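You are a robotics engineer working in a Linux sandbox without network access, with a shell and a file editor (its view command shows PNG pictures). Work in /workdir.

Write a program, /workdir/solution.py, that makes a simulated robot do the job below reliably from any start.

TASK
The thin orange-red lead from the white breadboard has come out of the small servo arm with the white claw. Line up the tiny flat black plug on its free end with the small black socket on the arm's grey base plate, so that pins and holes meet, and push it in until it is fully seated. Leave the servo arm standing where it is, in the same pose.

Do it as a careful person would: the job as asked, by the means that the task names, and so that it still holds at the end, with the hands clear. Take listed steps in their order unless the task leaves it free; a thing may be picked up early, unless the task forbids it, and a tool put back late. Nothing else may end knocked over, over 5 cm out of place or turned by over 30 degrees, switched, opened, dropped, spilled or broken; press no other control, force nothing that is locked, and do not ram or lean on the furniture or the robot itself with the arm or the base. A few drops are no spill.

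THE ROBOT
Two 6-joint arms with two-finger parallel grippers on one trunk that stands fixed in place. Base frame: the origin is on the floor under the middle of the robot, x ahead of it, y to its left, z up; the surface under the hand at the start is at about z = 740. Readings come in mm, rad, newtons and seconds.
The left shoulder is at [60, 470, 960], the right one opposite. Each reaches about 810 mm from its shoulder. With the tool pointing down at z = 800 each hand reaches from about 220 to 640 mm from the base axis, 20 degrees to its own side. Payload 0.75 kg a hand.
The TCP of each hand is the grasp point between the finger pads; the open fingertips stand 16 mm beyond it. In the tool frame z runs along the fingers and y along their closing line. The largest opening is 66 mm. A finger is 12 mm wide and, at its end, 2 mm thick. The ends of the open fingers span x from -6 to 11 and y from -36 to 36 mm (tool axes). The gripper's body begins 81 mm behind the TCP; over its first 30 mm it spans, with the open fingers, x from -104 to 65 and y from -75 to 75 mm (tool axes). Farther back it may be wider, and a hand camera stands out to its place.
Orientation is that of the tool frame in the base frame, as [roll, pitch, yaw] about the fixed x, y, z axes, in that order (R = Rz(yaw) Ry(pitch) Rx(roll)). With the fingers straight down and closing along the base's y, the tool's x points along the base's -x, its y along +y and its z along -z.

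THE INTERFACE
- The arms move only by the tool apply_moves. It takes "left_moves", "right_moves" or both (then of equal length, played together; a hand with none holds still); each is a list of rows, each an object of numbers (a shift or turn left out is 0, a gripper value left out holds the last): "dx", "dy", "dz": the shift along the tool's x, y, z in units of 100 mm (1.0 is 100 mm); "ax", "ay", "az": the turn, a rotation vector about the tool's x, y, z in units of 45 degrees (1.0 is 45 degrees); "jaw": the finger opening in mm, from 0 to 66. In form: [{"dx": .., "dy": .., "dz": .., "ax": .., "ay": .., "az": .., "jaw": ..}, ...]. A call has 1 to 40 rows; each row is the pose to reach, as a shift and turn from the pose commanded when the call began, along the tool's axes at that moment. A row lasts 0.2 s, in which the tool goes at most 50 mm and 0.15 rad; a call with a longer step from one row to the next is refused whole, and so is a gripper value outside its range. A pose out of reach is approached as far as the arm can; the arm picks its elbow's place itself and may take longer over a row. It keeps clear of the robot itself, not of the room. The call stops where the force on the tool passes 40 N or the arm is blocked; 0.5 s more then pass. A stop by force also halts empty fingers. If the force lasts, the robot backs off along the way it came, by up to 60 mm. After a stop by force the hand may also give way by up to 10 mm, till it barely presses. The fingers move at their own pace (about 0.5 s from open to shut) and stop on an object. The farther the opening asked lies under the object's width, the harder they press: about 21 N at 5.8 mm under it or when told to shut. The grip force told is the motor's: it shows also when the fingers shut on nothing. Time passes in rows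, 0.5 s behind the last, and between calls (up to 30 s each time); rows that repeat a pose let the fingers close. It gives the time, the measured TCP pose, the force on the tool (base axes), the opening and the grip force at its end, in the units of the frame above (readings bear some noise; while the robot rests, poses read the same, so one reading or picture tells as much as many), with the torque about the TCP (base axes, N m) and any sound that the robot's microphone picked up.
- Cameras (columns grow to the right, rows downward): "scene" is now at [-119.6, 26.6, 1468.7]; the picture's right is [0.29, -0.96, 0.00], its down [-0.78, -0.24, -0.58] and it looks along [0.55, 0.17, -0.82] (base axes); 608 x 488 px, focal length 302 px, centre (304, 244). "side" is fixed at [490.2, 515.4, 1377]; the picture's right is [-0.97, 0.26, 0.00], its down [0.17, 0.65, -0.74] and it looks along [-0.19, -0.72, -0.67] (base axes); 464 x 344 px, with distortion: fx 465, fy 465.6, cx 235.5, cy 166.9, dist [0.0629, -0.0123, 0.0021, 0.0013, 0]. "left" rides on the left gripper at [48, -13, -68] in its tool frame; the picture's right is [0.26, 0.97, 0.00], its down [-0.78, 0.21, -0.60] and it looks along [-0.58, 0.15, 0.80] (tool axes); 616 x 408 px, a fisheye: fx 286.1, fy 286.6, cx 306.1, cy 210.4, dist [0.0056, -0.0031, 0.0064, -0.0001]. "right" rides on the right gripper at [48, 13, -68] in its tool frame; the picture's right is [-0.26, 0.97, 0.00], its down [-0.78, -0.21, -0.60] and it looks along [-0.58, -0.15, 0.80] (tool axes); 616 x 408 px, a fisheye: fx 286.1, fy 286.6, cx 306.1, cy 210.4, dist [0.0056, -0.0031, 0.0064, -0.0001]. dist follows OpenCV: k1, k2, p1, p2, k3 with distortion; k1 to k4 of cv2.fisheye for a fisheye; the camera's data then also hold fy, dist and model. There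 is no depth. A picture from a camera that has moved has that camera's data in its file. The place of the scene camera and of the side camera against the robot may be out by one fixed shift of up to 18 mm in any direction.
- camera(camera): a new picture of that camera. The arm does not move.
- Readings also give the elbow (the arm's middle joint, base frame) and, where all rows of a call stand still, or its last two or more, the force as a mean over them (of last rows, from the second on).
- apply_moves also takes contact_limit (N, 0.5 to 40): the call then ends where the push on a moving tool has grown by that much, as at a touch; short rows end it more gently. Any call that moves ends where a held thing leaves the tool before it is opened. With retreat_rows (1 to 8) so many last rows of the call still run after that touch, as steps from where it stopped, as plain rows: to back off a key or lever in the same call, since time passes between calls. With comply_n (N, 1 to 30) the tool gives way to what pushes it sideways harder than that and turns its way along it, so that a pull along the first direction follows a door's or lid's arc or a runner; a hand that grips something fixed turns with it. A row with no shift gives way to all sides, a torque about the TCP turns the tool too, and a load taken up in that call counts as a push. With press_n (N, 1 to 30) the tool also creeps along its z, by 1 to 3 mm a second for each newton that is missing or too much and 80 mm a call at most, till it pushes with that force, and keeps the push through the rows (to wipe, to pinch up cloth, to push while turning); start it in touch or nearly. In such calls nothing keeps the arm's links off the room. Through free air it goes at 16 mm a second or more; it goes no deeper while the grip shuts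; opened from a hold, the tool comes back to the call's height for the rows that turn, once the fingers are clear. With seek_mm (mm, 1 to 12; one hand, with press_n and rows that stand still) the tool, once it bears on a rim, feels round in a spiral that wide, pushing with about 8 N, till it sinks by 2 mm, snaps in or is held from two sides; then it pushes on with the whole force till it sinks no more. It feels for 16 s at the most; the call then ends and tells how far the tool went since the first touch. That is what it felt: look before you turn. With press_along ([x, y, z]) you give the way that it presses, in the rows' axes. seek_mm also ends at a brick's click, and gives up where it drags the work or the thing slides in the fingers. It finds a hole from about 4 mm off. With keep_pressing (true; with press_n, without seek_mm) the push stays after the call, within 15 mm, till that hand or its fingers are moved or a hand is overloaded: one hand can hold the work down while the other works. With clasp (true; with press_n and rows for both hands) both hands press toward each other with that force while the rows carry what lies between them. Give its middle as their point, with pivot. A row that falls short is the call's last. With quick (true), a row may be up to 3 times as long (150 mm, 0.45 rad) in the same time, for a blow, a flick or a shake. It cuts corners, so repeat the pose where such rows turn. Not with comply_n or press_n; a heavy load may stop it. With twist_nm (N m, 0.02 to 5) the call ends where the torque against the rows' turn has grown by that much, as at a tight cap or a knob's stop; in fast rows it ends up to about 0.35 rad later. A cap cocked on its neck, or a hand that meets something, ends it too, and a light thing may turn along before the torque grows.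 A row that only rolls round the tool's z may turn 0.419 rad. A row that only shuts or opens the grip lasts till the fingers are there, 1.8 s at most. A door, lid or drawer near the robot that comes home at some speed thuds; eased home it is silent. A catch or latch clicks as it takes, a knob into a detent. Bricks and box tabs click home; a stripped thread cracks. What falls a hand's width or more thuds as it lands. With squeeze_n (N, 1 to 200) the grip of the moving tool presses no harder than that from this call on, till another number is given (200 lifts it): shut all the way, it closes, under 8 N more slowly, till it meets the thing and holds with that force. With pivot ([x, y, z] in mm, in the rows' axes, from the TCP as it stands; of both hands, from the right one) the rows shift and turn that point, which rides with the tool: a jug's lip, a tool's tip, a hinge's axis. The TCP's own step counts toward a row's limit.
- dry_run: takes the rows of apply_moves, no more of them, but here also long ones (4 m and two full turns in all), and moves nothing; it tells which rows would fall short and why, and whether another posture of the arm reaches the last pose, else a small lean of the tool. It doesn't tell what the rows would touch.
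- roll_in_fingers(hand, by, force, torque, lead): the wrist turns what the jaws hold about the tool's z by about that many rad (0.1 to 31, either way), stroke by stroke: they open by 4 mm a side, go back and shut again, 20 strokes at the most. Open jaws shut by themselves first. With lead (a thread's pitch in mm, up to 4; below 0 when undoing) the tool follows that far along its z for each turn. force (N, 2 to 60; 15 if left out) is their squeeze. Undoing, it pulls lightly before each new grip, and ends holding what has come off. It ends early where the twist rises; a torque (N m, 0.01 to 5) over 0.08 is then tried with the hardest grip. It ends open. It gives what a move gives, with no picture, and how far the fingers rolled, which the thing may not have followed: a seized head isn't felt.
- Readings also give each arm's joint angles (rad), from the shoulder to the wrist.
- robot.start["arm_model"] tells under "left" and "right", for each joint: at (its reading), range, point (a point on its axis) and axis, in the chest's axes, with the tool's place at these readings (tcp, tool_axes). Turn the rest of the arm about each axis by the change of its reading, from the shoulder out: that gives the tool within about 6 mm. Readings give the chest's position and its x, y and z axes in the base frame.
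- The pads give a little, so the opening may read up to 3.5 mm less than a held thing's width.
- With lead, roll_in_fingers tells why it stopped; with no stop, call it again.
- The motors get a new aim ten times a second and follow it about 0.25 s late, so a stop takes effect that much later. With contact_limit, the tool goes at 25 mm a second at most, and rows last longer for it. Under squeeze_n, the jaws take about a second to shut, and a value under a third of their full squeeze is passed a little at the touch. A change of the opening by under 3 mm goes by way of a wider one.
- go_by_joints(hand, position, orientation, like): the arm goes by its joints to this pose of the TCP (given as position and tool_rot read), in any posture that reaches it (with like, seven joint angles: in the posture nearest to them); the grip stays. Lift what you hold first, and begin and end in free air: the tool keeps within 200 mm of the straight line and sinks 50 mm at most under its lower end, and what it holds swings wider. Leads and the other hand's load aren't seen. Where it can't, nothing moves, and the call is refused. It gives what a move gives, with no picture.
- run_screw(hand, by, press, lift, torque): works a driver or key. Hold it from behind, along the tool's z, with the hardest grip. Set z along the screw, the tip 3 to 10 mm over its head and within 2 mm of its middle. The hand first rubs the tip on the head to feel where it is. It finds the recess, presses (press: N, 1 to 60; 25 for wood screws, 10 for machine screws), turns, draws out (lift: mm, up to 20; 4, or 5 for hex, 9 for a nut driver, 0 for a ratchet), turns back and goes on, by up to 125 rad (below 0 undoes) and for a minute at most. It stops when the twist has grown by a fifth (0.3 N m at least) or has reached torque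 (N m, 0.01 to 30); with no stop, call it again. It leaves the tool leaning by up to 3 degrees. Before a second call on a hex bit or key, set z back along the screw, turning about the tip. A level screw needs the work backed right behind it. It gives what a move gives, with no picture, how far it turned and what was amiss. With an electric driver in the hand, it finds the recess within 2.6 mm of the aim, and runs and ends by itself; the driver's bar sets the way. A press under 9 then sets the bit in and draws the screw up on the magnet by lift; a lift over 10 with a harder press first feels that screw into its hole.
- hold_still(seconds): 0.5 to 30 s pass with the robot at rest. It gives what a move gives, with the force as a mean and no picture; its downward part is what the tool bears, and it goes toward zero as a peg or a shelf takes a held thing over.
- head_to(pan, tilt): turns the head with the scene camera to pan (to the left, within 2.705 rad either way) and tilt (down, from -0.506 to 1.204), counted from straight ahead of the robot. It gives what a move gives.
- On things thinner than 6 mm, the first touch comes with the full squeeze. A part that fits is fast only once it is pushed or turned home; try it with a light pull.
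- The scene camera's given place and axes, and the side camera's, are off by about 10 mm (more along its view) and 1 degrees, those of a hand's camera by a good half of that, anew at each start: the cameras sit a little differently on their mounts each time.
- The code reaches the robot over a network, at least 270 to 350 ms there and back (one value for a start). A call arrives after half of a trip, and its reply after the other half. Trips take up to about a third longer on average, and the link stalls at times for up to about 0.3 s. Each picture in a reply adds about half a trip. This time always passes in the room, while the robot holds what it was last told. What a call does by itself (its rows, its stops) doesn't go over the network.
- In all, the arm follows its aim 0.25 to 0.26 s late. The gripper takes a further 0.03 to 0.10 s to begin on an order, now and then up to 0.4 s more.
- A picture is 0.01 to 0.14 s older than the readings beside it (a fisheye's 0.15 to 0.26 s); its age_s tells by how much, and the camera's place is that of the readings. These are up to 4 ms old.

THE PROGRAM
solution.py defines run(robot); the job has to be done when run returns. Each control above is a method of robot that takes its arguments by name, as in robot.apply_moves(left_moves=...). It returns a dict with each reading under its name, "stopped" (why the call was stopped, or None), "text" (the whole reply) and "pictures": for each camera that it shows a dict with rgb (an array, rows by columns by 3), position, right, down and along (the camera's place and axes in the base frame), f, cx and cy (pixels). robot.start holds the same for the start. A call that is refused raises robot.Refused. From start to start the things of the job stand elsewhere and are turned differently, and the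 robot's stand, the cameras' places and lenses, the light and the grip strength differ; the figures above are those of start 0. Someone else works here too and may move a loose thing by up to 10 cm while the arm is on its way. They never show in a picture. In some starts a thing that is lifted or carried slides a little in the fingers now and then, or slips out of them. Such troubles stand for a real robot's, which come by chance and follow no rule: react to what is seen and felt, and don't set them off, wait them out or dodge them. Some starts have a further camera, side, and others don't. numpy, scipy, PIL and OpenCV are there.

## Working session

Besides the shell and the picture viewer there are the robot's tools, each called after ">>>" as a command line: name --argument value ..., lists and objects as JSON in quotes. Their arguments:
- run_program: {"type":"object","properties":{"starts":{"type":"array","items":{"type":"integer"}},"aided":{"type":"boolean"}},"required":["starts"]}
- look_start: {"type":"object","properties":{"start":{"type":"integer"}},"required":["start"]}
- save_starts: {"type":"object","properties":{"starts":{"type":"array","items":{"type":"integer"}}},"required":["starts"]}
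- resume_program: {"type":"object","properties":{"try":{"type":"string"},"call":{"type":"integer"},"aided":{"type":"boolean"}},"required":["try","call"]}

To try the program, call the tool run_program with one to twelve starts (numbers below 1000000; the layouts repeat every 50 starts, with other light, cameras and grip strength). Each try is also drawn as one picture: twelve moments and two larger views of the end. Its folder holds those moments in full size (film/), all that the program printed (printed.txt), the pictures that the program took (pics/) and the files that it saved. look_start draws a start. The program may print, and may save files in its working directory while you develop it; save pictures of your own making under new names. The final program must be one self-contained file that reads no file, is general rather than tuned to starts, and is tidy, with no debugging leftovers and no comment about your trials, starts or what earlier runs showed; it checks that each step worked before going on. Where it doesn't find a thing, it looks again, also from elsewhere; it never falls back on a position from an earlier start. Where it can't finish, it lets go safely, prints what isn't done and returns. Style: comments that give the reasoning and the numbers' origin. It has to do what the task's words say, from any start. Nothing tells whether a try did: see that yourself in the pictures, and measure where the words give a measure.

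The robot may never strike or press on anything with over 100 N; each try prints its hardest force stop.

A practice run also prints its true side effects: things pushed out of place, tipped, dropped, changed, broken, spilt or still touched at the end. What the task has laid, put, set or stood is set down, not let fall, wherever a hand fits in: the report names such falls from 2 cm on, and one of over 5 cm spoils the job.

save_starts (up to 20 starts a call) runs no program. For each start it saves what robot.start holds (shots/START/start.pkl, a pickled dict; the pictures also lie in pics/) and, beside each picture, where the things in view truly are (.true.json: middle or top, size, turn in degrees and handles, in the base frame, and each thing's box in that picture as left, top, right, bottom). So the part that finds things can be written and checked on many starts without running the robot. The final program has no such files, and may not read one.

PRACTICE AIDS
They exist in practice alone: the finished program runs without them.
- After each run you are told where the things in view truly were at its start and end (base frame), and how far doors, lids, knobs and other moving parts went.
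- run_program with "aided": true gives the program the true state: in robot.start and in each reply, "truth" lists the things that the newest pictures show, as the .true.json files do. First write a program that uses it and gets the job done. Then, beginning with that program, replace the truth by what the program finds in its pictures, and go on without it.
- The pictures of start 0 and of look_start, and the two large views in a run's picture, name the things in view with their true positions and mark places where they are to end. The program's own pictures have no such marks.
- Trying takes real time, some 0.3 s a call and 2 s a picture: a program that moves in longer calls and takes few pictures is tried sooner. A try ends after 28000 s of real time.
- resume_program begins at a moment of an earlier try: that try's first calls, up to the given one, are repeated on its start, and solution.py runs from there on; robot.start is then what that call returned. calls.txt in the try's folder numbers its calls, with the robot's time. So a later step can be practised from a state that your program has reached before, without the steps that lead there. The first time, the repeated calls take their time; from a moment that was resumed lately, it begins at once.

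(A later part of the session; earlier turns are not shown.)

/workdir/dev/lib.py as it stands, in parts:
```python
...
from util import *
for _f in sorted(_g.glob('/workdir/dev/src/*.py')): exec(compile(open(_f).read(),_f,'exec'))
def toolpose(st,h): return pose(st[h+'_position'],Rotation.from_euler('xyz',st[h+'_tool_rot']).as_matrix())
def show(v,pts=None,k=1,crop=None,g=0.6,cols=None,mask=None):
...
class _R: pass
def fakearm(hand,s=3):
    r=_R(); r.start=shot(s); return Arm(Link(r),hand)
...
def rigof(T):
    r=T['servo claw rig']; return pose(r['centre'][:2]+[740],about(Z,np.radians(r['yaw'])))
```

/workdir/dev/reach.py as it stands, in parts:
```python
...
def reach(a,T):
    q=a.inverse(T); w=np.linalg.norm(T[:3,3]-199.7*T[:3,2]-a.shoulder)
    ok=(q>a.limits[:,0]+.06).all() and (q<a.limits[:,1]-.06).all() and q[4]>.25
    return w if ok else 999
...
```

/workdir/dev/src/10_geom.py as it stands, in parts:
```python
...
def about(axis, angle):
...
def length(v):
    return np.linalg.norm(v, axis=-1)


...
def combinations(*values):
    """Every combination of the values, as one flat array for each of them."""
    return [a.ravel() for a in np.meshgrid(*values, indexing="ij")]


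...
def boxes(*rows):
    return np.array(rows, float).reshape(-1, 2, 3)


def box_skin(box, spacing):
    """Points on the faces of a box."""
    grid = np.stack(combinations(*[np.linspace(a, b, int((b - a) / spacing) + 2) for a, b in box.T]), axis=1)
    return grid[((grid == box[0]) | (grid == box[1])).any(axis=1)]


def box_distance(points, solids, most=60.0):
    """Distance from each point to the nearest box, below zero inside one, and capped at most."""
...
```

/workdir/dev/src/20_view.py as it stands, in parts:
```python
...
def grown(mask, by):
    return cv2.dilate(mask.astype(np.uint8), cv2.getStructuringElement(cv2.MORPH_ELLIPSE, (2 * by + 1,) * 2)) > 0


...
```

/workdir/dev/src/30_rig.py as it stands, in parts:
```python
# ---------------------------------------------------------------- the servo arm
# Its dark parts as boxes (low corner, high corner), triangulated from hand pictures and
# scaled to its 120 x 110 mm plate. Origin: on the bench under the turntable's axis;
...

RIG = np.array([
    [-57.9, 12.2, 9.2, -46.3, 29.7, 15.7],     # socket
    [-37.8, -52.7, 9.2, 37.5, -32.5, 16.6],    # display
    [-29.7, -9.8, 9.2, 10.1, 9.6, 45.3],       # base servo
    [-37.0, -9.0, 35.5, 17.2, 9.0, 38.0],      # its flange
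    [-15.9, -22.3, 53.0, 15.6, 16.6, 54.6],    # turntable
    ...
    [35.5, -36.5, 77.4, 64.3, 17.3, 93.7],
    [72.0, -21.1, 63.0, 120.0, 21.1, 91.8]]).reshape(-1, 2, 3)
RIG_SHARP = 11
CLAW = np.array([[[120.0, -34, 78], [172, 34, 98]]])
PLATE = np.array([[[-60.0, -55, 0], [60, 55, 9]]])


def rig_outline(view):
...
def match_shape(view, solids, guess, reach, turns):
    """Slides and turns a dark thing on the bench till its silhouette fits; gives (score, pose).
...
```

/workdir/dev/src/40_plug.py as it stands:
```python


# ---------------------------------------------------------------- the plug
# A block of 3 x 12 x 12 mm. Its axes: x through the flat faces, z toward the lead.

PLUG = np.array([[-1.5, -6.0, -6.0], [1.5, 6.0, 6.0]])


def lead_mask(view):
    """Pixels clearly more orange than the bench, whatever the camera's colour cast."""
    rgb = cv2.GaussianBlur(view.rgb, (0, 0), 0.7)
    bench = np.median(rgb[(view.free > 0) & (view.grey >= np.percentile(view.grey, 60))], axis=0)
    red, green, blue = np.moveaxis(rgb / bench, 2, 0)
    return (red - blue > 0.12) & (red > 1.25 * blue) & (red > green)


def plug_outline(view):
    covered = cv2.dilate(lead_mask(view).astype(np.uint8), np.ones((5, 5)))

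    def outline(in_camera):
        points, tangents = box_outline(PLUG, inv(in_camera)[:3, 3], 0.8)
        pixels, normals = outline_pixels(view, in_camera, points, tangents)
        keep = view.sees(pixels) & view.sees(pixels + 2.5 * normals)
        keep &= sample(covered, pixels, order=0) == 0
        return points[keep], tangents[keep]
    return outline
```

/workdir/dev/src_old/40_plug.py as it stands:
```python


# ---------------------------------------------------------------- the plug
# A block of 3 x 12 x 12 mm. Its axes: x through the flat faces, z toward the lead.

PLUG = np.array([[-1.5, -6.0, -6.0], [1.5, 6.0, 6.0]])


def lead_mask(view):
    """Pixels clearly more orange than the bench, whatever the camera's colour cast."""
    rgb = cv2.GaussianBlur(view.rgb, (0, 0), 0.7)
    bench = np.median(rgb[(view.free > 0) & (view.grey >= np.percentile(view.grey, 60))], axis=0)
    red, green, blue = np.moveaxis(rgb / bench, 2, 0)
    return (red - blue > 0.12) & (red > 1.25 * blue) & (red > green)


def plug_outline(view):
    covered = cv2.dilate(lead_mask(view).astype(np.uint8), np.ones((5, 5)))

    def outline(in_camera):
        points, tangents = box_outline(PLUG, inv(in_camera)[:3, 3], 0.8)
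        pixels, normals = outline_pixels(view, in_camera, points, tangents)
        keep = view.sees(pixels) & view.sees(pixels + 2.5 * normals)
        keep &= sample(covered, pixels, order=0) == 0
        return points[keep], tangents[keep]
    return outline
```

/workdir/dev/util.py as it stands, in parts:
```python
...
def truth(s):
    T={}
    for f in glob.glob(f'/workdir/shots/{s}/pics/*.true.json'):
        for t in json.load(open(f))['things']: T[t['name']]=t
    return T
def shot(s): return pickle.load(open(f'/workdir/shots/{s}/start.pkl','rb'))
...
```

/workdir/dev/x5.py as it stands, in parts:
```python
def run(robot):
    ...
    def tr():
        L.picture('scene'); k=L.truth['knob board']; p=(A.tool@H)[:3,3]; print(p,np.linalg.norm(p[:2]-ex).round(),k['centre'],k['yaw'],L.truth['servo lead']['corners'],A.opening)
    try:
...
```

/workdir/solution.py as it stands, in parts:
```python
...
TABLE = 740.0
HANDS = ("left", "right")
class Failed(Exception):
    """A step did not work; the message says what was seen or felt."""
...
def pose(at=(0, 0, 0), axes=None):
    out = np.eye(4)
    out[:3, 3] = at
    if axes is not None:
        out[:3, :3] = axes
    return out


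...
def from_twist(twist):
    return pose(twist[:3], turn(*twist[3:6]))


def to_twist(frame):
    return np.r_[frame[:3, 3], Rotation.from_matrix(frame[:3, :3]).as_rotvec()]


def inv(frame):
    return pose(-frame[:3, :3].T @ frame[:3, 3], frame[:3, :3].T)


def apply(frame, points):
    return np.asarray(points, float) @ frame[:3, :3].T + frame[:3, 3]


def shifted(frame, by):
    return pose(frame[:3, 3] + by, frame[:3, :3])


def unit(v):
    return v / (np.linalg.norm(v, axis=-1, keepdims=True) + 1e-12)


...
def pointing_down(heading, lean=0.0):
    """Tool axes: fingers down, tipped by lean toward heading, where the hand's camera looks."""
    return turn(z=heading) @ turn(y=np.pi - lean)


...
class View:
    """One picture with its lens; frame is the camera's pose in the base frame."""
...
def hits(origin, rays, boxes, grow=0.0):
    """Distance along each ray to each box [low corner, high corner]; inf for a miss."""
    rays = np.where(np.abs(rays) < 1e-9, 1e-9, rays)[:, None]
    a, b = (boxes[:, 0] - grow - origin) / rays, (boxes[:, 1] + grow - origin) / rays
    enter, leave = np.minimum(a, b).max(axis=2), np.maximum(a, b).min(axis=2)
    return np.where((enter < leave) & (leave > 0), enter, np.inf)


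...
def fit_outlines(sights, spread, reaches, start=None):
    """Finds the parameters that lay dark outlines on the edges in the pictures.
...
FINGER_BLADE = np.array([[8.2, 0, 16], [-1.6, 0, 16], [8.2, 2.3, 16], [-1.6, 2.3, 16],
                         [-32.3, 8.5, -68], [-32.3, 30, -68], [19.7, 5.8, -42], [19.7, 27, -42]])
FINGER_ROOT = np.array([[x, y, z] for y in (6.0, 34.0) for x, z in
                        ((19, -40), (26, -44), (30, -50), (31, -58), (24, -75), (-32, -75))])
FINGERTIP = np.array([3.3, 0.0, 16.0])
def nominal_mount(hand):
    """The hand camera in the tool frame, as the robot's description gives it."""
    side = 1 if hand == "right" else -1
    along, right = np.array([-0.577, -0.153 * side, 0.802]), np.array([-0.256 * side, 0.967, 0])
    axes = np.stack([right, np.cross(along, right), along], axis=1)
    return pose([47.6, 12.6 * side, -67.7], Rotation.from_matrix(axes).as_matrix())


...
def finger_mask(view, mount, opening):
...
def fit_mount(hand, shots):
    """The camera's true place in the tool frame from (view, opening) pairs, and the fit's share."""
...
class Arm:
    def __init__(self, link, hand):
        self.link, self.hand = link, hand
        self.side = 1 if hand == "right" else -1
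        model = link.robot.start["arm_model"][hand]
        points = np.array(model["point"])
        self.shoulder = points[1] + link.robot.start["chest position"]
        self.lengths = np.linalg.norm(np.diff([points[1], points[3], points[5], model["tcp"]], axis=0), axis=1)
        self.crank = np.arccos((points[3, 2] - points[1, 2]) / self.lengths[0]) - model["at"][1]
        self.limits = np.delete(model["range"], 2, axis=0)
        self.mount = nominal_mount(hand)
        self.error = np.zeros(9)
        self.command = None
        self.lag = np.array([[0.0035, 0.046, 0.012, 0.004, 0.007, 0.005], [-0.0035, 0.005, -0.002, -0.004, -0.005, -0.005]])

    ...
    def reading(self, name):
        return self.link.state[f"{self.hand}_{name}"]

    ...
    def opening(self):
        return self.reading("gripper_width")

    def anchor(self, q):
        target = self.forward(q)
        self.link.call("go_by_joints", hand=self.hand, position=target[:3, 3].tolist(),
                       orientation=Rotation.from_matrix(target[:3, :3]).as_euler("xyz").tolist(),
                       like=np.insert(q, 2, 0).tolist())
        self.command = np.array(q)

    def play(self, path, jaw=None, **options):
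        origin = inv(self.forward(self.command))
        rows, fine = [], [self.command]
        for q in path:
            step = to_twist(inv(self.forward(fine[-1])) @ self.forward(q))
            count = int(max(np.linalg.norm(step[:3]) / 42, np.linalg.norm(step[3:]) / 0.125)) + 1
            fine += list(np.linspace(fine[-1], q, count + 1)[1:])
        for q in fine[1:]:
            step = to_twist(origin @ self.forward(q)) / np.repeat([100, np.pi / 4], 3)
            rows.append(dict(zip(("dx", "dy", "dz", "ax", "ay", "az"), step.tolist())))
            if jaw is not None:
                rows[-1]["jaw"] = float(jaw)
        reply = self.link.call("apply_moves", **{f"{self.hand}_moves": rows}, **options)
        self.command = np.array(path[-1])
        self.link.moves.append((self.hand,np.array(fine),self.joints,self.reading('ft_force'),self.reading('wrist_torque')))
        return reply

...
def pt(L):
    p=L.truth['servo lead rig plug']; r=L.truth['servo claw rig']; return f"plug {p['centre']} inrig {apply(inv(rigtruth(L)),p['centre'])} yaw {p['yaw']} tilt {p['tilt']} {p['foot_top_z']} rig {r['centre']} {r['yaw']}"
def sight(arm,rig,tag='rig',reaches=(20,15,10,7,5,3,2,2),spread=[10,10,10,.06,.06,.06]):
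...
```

```bash
cd /workdir/dev; cat > src/50_arm.py <<'EOF'


# ---------------------------------------------------------------- the robot's arms

# The hand behind the fingers, within the spans of the robot's description: the block on
# its back, the rails, the camera and the wrist.
HAND = boxes([-104, -27, -135, -30, 27, -85], [-35, -75, -111, 35, 75, -81],
             [30, -30, -100, 65, 30, -62], [-35, -38, -230, 45, 38, -111])
HAND_SKIN = np.vstack([box_skin(box, 18) for box in HAND])
FINGER_SKIN = np.vstack([np.linspace(a, b, 10) for a in FINGER_BLADE[:4] for b in FINGER_BLADE[4:]] + [FINGER_ROOT])

# From readings against commands (rad): the joints sag by SAG and stick within STICK of that.
SAG = np.array([0.0, 0.029, 0.005, 0.0, 0.0, 0.0])
STICK = np.array([0.002, 0.021, 0.005, 0.002, 0.004, 0.003])
STIFFNESS = np.array([135.0, 135, 135, 25, 55, 10])  # N m / rad


class Link:
    """The robot, with its newest readings."""

    def __init__(self, robot):
        self.robot, self.state = robot, robot.start

    def call(self, name, **arguments):
        try:
            self.state = getattr(self.robot, name)(**arguments)
        except self.robot.Refused as reason:
            raise Failed(f"{name} was refused: {reason}") from reason
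        return self.state

    def picture(self, camera):
        return View(self.robot.camera(camera=camera)["pictures"][camera])


class Arm:
    """One arm. Joint vectors are the motors' readings; tool poses are where the hand truly is.

    The two differ by error: an offset for each joint and a small shift of the tool.
    """

    def __init__(self, link, hand):
        self.link, self.hand = link, hand
        self.side = 1 if hand == "right" else -1
        model = link.robot.start["arm_model"][hand]
        points = np.array(model["point"])
        self.shoulder = points[1] + link.robot.start["chest position"]
        self.lengths = length(np.diff([points[1], points[3], points[5], model["tcp"]], axis=0))
        self.crank = np.arccos((points[3, 2] - points[1, 2]) / self.lengths[0]) - model["at"][1]
        self.limits = np.delete(model["range"], 2, axis=0)  # the third joint listed is fixed
        self.mount = nominal_mount(hand)
        self.error = np.zeros(9)
        self.bias = np.zeros(6)
        self.command = self.joints - SAG

    def forward(self, q):
        q = np.moveaxis(q, -1, 0)
        yawed = about(Z, self.side * q[0])
        upper, fore = yawed @ about(Y, q[1] + self.crank), yawed @ about(Y, q[1] + q[2])
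        tool = fore @ about(Z, self.side * q[3]) @ about(Y, q[4]) @ about(Z, self.side * q[5])
        return pose(self.shoulder + sum(a * link[..., 2] for a, link in zip(self.lengths, (upper, fore, tool))), tool)

    def inverse(self, tool):
        upper, fore, hand = self.lengths
        x, y, z = np.moveaxis(apply(tool, [0, 0, -hand]) - self.shoulder, -1, 0)
        bend = np.arccos(np.clip((x * x + y * y + z * z - upper ** 2 - fore ** 2) / (2 * upper * fore), -1, 1))
        yaw = np.arctan2(y, x)
        pitch = np.arctan2(np.hypot(x, y), z) - np.arctan2(fore * np.sin(bend), upper + fore * np.cos(bend))
        rest = about(Y, -pitch - bend) @ about(Z, -yaw) @ tool[..., :3, :3]
        return np.stack([self.side * yaw, pitch - self.crank, bend + self.crank,
                         self.side * np.arctan2(rest[..., 1, 2], rest[..., 0, 2]),
                         np.arccos(np.clip(rest[..., 2, 2], -1, 1)),
                         self.side * np.arctan2(rest[..., 2, 1], -rest[..., 2, 0])], axis=-1)

    def true_pose(self, q, error=None):
        error = self.error if error is None else error
        return self.forward(q + error[:6]) @ pose(error[6:])

    def joints_for(self, tool):
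        return self.inverse(tool @ pose(-self.error[6:])) - self.error[:6]

    def strain(self, q):
        """0 for an easy posture, more toward a straight elbow or wrist, inf if out of reach."""
        bend, pitch = q[..., 2] - self.crank, q[..., 4]
        within = ((q > self.limits[:, 0] + 0.06) & (q < self.limits[:, 1] - 0.06)).all(axis=-1)
        cost = (np.maximum(0.95 - bend, 0) / 0.3) ** 2 + (np.maximum(0.6 - pitch, 0) / 0.3) ** 2
        return np.where(within & (bend > 0.35) & (pitch > 0.3) & (np.abs(q[..., 3]) < 2.0), cost, np.inf)

    def reading(self, name):
        return self.link.state[f"{self.hand}_{name}"]

    @property
    def joints(self):
        axes = Rotation.from_euler("xyz", self.reading("tool_rot")).as_matrix()
        return self.inverse(pose(self.reading("position"), axes))

    @property
    def tool(self):
        return self.true_pose(self.joints)

    @property
    def opening(self):
        return self.reading("gripper_width")

    def jump(self, q):
        """An absolute move through free air; it also makes sure what the robot was last told."""
        target = self.forward(q - SAG)
        self.link.call("go_by_joints", hand=self.hand, position=target[:3, 3].tolist(),
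                       orientation=Rotation.from_matrix(target[:3, :3]).as_euler("xyz").tolist(),
                       like=np.insert(q, 2, 0).tolist())
        self.command = q - SAG

    def play(self, commands, jaw=None, pace=30.0):
        """Runs straight in the joints from command to command, at most pace mm a row."""
        fine = [self.command]
        for q in commands:
            way = self.forward(np.linspace(fine[-1], q, 11))
            steps = 10 * to_twist(inv(way[:-1]) @ way[1:])
            count = int(max(length(steps[:, :3]).max() / pace, length(steps[:, 3:]).max() / 0.11)) + 1
            fine += list(np.linspace(fine[-1], q, count + 1)[1:])
        for first in range(1, len(fine), 40):
            part = np.array(fine[first:first + 40])
            steps = to_twist(inv(self.forward(self.command)) @ self.forward(part)) / np.repeat([100, np.pi / 4], 3)
            grip = {} if jaw is None else {"jaw": float(jaw)}
            rows = [dict(zip(("dx", "dy", "dz", "ax", "ay", "az"), step), **grip) for step in steps.tolist()]
            reply = self.link.call("apply_moves", **{f"{self.hand}_moves": rows})
            if reply["stopped"]:
                self.command = self.joints
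                raise Failed(f"the {self.hand} hand was stopped: {reply['stopped']}")
            self.command = part[-1]

    def follow(self, path, jaw=None, pace=30.0):
        """Moves through joint vectors, aiming past each by the sag and the friction."""
        path = np.array(path)
        ahead = STICK * np.clip(np.diff(np.vstack([self.joints, path]), axis=0) / 0.002, -1, 1)
        commands = path - SAG + self.bias + ahead
        self.play([*commands, commands[-1]], jaw, pace)

    def grip(self, jaw, rows=3):
        self.play([self.command] * rows, jaw)

    def look(self):
        view = self.link.picture(self.hand)
        view.joints = self.joints
        view.frame = self.tool @ self.mount
        view.free[grown(finger_mask(view, self.mount, self.opening), 1)] = 0
        return view
EOF
cat > src/60_bench.py <<'EOF'


# ---------------------------------------------------------------- the bench

# The breadboard lies on a black disc, and its knob board reaches 170 mm from the disc's
# middle; the hands keep out of that circle on every side.
DISC = boxes([-55, -25, 0, 55, 25, 50], [-25, -55, 0, 25, 55, 50], [-43, -43, 0, 43, 43, 50])
CONTROLLER = boxes([-80, -80, 0, 80, 80, 95], [-170, -75, 0, 170, 75, 45],
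                   [-75, -170, 0, 75, 170, 45], [-130, -130, 0, 130, 130, 45])
DECK = boxes([-300, -700, 0, 190, 700, 840])


class Bench:
    """Where things stand, and how the hands get about between them."""

    def __init__(self, link):
        self.link = link
        self.arms = [Arm(link, hand) for hand in HANDS]
        self.rig = self.controller = None
        self.sightings = []
        self.places = []
        self.random = np.random.default_rng(0)

    def other(self, arm):
        return self.arms[arm is self.arms[0]]

    def clearance(self, tools, opening, beside=None):
        """The least gap between a hand and everything else, the other hand at beside included.

        Fingertips may come down to the bench and the socket, so those count 20 mm farther.
        """
        finger = FINGER_SKIN + [0, opening / 2, 0]
        skin = np.vstack([finger, finger * [1, -1, 1], HAND_SKIN])
        spare = 20.0 * (skin[:, 2] > -20)
        in_rig = apply(inv(self.rig) @ tools, skin)
        gaps = [box_distance(in_rig, TOWER), in_rig[..., 2] + spare, box_distance(in_rig, FOOT) + spare,
                box_distance(apply(inv(self.controller) @ tools, skin), CONTROLLER),
                box_distance(apply(tools, skin), DECK)]
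        if beside is not None:
            gaps.append(box_distance(apply(inv(beside) @ tools, skin), WHOLE_HAND) - 15)
        return np.min(gaps, axis=(0, -1))

    def route(self, arm, goal, opening, allowed=lambda tools: True, margin=15.0):
        """Joint vectors that lead clear of everything to the tool pose goal, by up to two detours."""
        beside = self.other(arm).tool
        start, end = arm.joints, arm.joints_for(goal)
        ends = np.array([arm.tool, goal])
        gaps = self.clearance(ends, opening, beside)

        def apart(a, b):
            marks = [FINGERTIP, [-80, 0, -100], [0, 75, -100], [0, -75, -100]]
            return length(apply(a, marks) - apply(b, marks)).mean(axis=-1)

        def free(a, b):
            tools = arm.true_pose(np.linspace(a, b, int(apart(*arm.true_pose(np.array([a, b]))) / 10) + 2))
            # Close to either end the hand needs no more room than it has there.
            needed = np.minimum(margin, (gaps - 2 + 0.2 * apart(tools[:, None], ends)).min(axis=1))
            return allowed(tools) and (self.clearance(tools, opening, beside) >= needed).all()

        if free(start, end):
            return [end]
        scatter = self.random.normal(size=(1500, 6)) * self.random.uniform(0.2, 1, (1500, 1))
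        tools = arm.true_pose(start + self.random.random((1500, 1)) * (end - start))
        tools = tools @ pose(FINGERTIP) @ from_twist(scatter * [0, 0, 0, 0.4, 0.4, 0.7]) @ pose(-FINGERTIP)
        tools = shifted(tools, scatter[:, :3] * [90, 90, 70])
        tools = tools[np.isfinite(arm.strain(arm.joints_for(tools)))]
        tools = tools[self.clearance(tools, opening, beside) > margin]
        firsts, lasts = [], []
        for via in arm.joints_for(tools[np.argsort(apart(tools[:, None], ends).sum(axis=1))]):
            out, back = free(start, via), free(via, end)
            if out and back:
                return [via, end]
            firsts += [via] * int(out)
            lasts += [via] * int(back)
        for i, j in sorted(np.ndindex(min(len(firsts), 40), min(len(lasts), 40)), key=sum):
            if free(firsts[i], lasts[j]):
                return [firsts[i], lasts[j], end]
        raise Failed(f"the {arm.hand} hand has no clear way")

    def travel(self, arm, goal, jaw=66.0):
        arm.follow(self.route(arm, goal, max(jaw, arm.opening), above_lead), jaw)

    def viewpoints(self, arm, target, distances, count, seen=(), margin=25.0, small=False):
        """Tool poses that show the target from directions unlike each other and unlike seen."""
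        heading, lean, distance = combinations(np.radians(np.arange(0, 360, 15)), (0, 0.2, 0.4, 0.6, 0.75), distances)
        axes = pointing_down(heading, lean)
        gaze = axes @ unit(np.array([-0.25, -0.1 * arm.side, 1.0]))  # free of the fingers
        tools = pose(target - distance[:, None] * gaze, axes) @ pose(-arm.mount[:3, 3])
        joints = arm.joints_for(tools)
        cost = 0.15 * arm.strain(joints) + (distance - distances[0]) / 150
        cost[apply(tools, FINGERTIP)[:, 2] < TABLE + LEAD_HEIGHT + 5] = np.inf
        usable = np.flatnonzero(np.isfinite(cost))
        cost[usable[self.clearance(tools[usable], 66, self.other(arm).tool) < margin]] = np.inf
        if small:
            # A small dark thing is lost both behind the servo arm and in front of it.
            origin, rays = apply(inv(self.rig), target), gaze @ self.rig[:3, :3]
            cost[np.isfinite(hits(origin, -rays, TOWER, 6.0))] = np.inf
            cost[np.isfinite(hits(origin, rays, RIG, 6.0))] += 1.0
        seen, chosen, now = list(seen), [], arm.joints
        while len(chosen) < count and np.isfinite(cost).any():
            novelty = np.min([np.full(len(gaze), 0.8)] + [length(gaze - old) for old in seen], axis=0)
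            best = np.argmin(cost - novelty + 0.08 * length(joints - now) - 0.1 * lean)
            chosen.append(tools[best])
            seen.append(gaze[best])
            now, cost[best] = joints[best], np.inf
        return chosen


def above_lead(tools):
    height = apply(tools, FINGERTIP)[:, 2]
    return height.min() > min(TABLE + LEAD_HEIGHT, height[0], height[-1]) - 3
EOF
python3 - <<'EOF'
s=open('/workdir/dev/src/30_rig.py').read()
s=s.replace('RIG = np.array([\n','RIG = boxes(\n').replace('91.8]]).reshape(-1, 2, 3)','91.8])')
s=s.replace('''CLAW = np.array([[[120.0, -34, 78], [172, 34, 98]]])
PLATE = np.array([[[-60.0, -55, 0], [60, 55, 9]]])
''','''TOWER = np.vstack([RIG[2:], boxes([120, -34, 78, 172, 34, 98])])  # with the white claw
FOOT = np.vstack([RIG[:2], boxes([-60, -55, 0, 60, 55, 9])])      # with the plate
''')
open('/workdir/dev/src/30_rig.py','w').write(s)
s=open('/workdir/dev/src/50_arm.py').read()
s=s.replace('HAND_SKIN =','WHOLE_HAND = np.vstack([HAND, boxes([-32, -38, -81, 32, 38, -30], [-18, -22, -30, 18, 22, 16])])\nHAND_SKIN =')
open('/workdir/dev/src/50_arm.py','w').write(s)
s=open('/workdir/dev/src/40_plug.py').read()
s=s.replace('6.0, 6.0]])\n','6.0, 6.0]])\nLEAD_HEIGHT = 45.0  # the lead arches about 30 mm high from a standing plug\n',1)
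open('/workdir/dev/src/40_plug.py','w').write(s)
EOF
cat > dbg.py <<'EOF'


# ---- development only
import pickle, time, sys, traceback
np.set_printoptions(precision=2,suppress=True,linewidth=200)
def tw(T):
    t=to_twist(T); return np.r_[t[:3],np.degrees(t[3:])]
_Link=Link
class Link(_Link):
    def __init__(self,robot):
        _Link.__init__(self,robot); self.log=[]; self.moves=[]; self.truth={}; self.n=0; self.note(robot.start); globals()['LINK']=self
    def note(self,o):
        for t in o.get('truth',[]): self.truth[t['name']]=t
    def call(self,name,**k):
        o=_Link.call(self,name,**k); self.note(o); self.n+=1
        extra=[l for l in o['text'].split('\n') if not l.startswith(('left_','right_','chest','head','t:'))]
        if extra: print('  [%d]'%self.n,extra)
        return o
    def picture(self,camera):
        o=self.robot.camera(camera=camera); self.note(o); self.n+=1
        f=sys._getframe(1); tag=f.f_code.co_name if f.f_code.co_name!='look' else f.f_back.f_code.co_name
        self.log.append(dict(cam=camera,tag=tag,n=self.n,pic=o['pictures'][camera],state={k:v for k,v in self.state.items() if k not in('pictures','arm_model','truth')},truth=dict(self.truth)))
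        a=f.f_locals.get('self')
        if isinstance(a,Arm): self.log[-1].update(mount=a.mount.copy(),error=a.error.copy())
        return View(o["pictures"][camera])
_play=Arm.play
def _logged(self,commands,*a,**k):
    c0,q0=self.command,self.joints
    _play(self,commands,*a,**k); self.link.moves.append(dict(hand=self.hand,n=self.link.n,t=self.link.state['t'],c0=c0,q0=q0,c=np.array(commands),q=self.joints,F=self.reading('ft_force'),w=self.opening,tag=sys._getframe(1).f_code.co_name))
Arm.play=_logged
def dump():
    pickle.dump(LINK.log,open('log.pkl','wb')); pickle.dump(LINK.moves,open('moves.pkl','wb'))
def rigtruth():
    r=LINK.truth['servo claw rig']; return pose(r['centre'][:2]+[740],about(Z,np.radians(r['yaw'])))
def pt():
    if 'servo lead rig plug' not in LINK.truth: return ''
    p=LINK.truth['servo lead rig plug']; return f"TRUE {p['centre']} inrig {apply(inv(rigtruth()),p['centre']).round(1)} yaw {p['yaw']} tilt {p['tilt']}"
EOF
cat > y1.py <<'EOF'
def sight(arm,rig):
    v=arm.look(); sc,g=match_shape(v,RIG,rig,60,np.radians([-10,-5,0,5,10])); T0=inv(v.frame)@g@pose([20,0,55]); B=pose([-20,0,-55])
    x,C,sh=fit_outlines([(v,lambda x:T0@from_twist(x)@B,rig_outline(v))],[10,10,10,.06,.06,.06],(12,10,7,5,3,2,2))
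    print('sight',round(sc,2),tw(inv(rig)@g)[[0,1,5]],x[:3],np.degrees(x[3:]),round(sh,2))
    return v.joints,rig@inv(T0@from_twist(x)@B)@inv(arm.mount)
def calib(arm,S):
    pr=np.array([.015,.015,.015,.04,.04,.04,.5,.5,1.5])
    f=lambda e:np.r_[np.concatenate([tw(inv(arm.true_pose(q,e))@t)*[1,1,1,3,3,3] for q,t in S]),e/pr]
    s=least_squares(f,arm.error,x_scale=pr,loss='soft_l1'); arm.error=s.x; return np.abs(s.fun).max()
def run(robot):
    L=Link(robot); B=Bench(L)
    try:
        L.call('head_to',pan=0.,tilt=.9)
        for a in B.arms: a.jump(a.inverse(pose([380,-a.side*470,1000],pointing_down(0))))
        L.picture('scene'); B.rig=rigtruth(); B.controller=pose(np.add(L.truth['knob board']['centre'],[76,76,-20]))
        for a in B.arms[::-1]:
            V=B.viewpoints(a,apply(B.rig,[15,0,45]),(250,280),4,margin=45); S=[]
            for k,T in enumerate(V):
                B.travel(a,T)
                if k==0:
                    sh=[]
                    for j in(30,66): a.grip(j); sh.append((L.picture(a.hand),a.opening))
                    a.mount,s=fit_mount(a.hand,sh); print('mount',s)
                S.append(sight(a,B.rig)); r=calib(a,S)
            print(a.hand,np.degrees(a.error[:6]),a.error[6:],r)
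            p=np.array(L.truth['servo lead rig plug']['centre'])
            if a.hand=='left':
                for T in B.viewpoints(a,np.array([430,80,740.]),(280,),2): B.travel(a,T); a.look(); L.log[-1]['tag']='survey'
            for T in B.viewpoints(a,p+[0,0,8],(150,180),4 if a.hand=='left' else 3,small=True): B.travel(a,T); a.look(); L.log[-1]['tag']='plug'
            B.travel(a,pose([380,-a.side*470,1000],pointing_down(0)))
        print('F',max(length(np.array(m['F'])) for m in L.moves))
    finally: dump()
EOF
cat src/*.py dbg.py y1.py > ../solution.py; cat >> lib.py <<'EOF'
def getview(e,arm=None):
    v=View(e['pic'])
    if 'mount' in e:
        a=ARMS[e['cam']]; a.link.state=e['state']; a.mount,a.error=e['mount'],e['error']; v.joints=a.joints; v.frame=a.tool@a.mount; v.tool=a.tool
        v.free[grown(finger_mask(v,a.mount,a.opening),1)]=0
    return v
ARMS={h:fakearm(h) for h in HANDS}
EOF
cat > /tmp/a.py <<'EOF'
import sys,time; sys.path.insert(0,'/workdir/dev')
from lib import *
from lib import _R
for s in (0,5,7,15):
    r=_R(); r.start=shot(s); B=Bench(Link(r)); T=truth(s); B.rig=rigof(T); B.controller=pose(np.add(T['knob board']['centre'],[76,76,-20]))
    def put(a,T): r.start[a.hand+'_position']=T[:3,3]; r.start[a.hand+'_tool_rot']=Rotation.from_matrix(T[:3,:3]).as_euler('xyz')
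    for a in B.arms: put(a,pose([380,-a.side*470,1000],pointing_down(0)))
    for a in B.arms:
        t=time.time(); V=B.viewpoints(a,apply(B.rig,[15,0,45]),(250,280),4,margin=45)+B.viewpoints(a,np.array(T['servo lead rig plug']['centre'])+[0,0,8],(150,180),4,small=True)+[a.tool]; t1=time.time(); n=[]
        for v in V: n.append(len(B.route(a,v,66,above_lead))); put(a,v)
        print(s,a.hand,len(V),n,t1-t,time.time()-t1,[(int(np.degrees(np.arctan2(-v[0,1],v[1,1]))),int(np.degrees(np.arccos(-v[2,2])))) for v in V])
EOF
python3 /tmp/a.py
```

```text
0 left 9 [1, 1, 1, 1, 1, 1, 1, 2, 1] 0.04299020767211914 0.3727107048034668 [(-59, 22), (-120, 42), (0, 42), (-30, 42), (-45, 22), (29, 22), (-14, 42), (-90, 34), (0, 0)]
0 right 5 [1, 1, 2, 1, 1] 0.020312786102294922 0.3270885944366455 [(59, 22), (119, 42), (-14, 42), (29, 42), (0, 0)]
5 left 9 [1, 1, 1, 2, 2, 1, 1, 2, 1] 0.03749370574951172 0.6810107231140137 [(-75, 34), (-14, 42), (-45, 42), (-120, 42), (-59, 11), (-120, 42), (-165, 11), (59, 11), (0, 0)]
5 right 9 [1, 1, 1, 1, 2, 2, 1, 1, 1] 0.03964352607727051 0.6311323642730713 [(59, 22), (119, 42), (-165, 11), (-30, 42), (0, 34), (75, 11), (45, 11), (59, 11), (0, 0)]
7 left 9 [1, 1, 2, 1, 2, 1, 1, 1, 1] 0.04164695739746094 0.6984708309173584 [(-59, 22), (-120, 42), (14, 42), (-14, 42), (-30, 11), (-120, 22), (165, 0), (-75, 42), (0, 0)]
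7 right 5 [1, 1, 1, 1, 1] 0.012667179107666016 0.02789449691772461 [(59, 22), (119, 42), (0, 42), (29, 42), (0, 0)]
15 left 9 [1, 1, 1, 1, 1, 1, 1, 1, 1] 0.035323143005371094 0.03956747055053711 [(-59, 34), (-14, 42), (-105, 42), (-90, 34), (-59, 11), (-120, 42), (165, 22), (-165, 42), (0, 0)]
15 right 9 [1, 1, 2, 1, 1, 1, 1, 1, 1] 0.026608705520629883 0.27582359313964844 [(45, 22), (105, 42), (-14, 42), (14, 42), (75, 22), (119, 42), (90, 42), (14, 22), (0, 0)]
```

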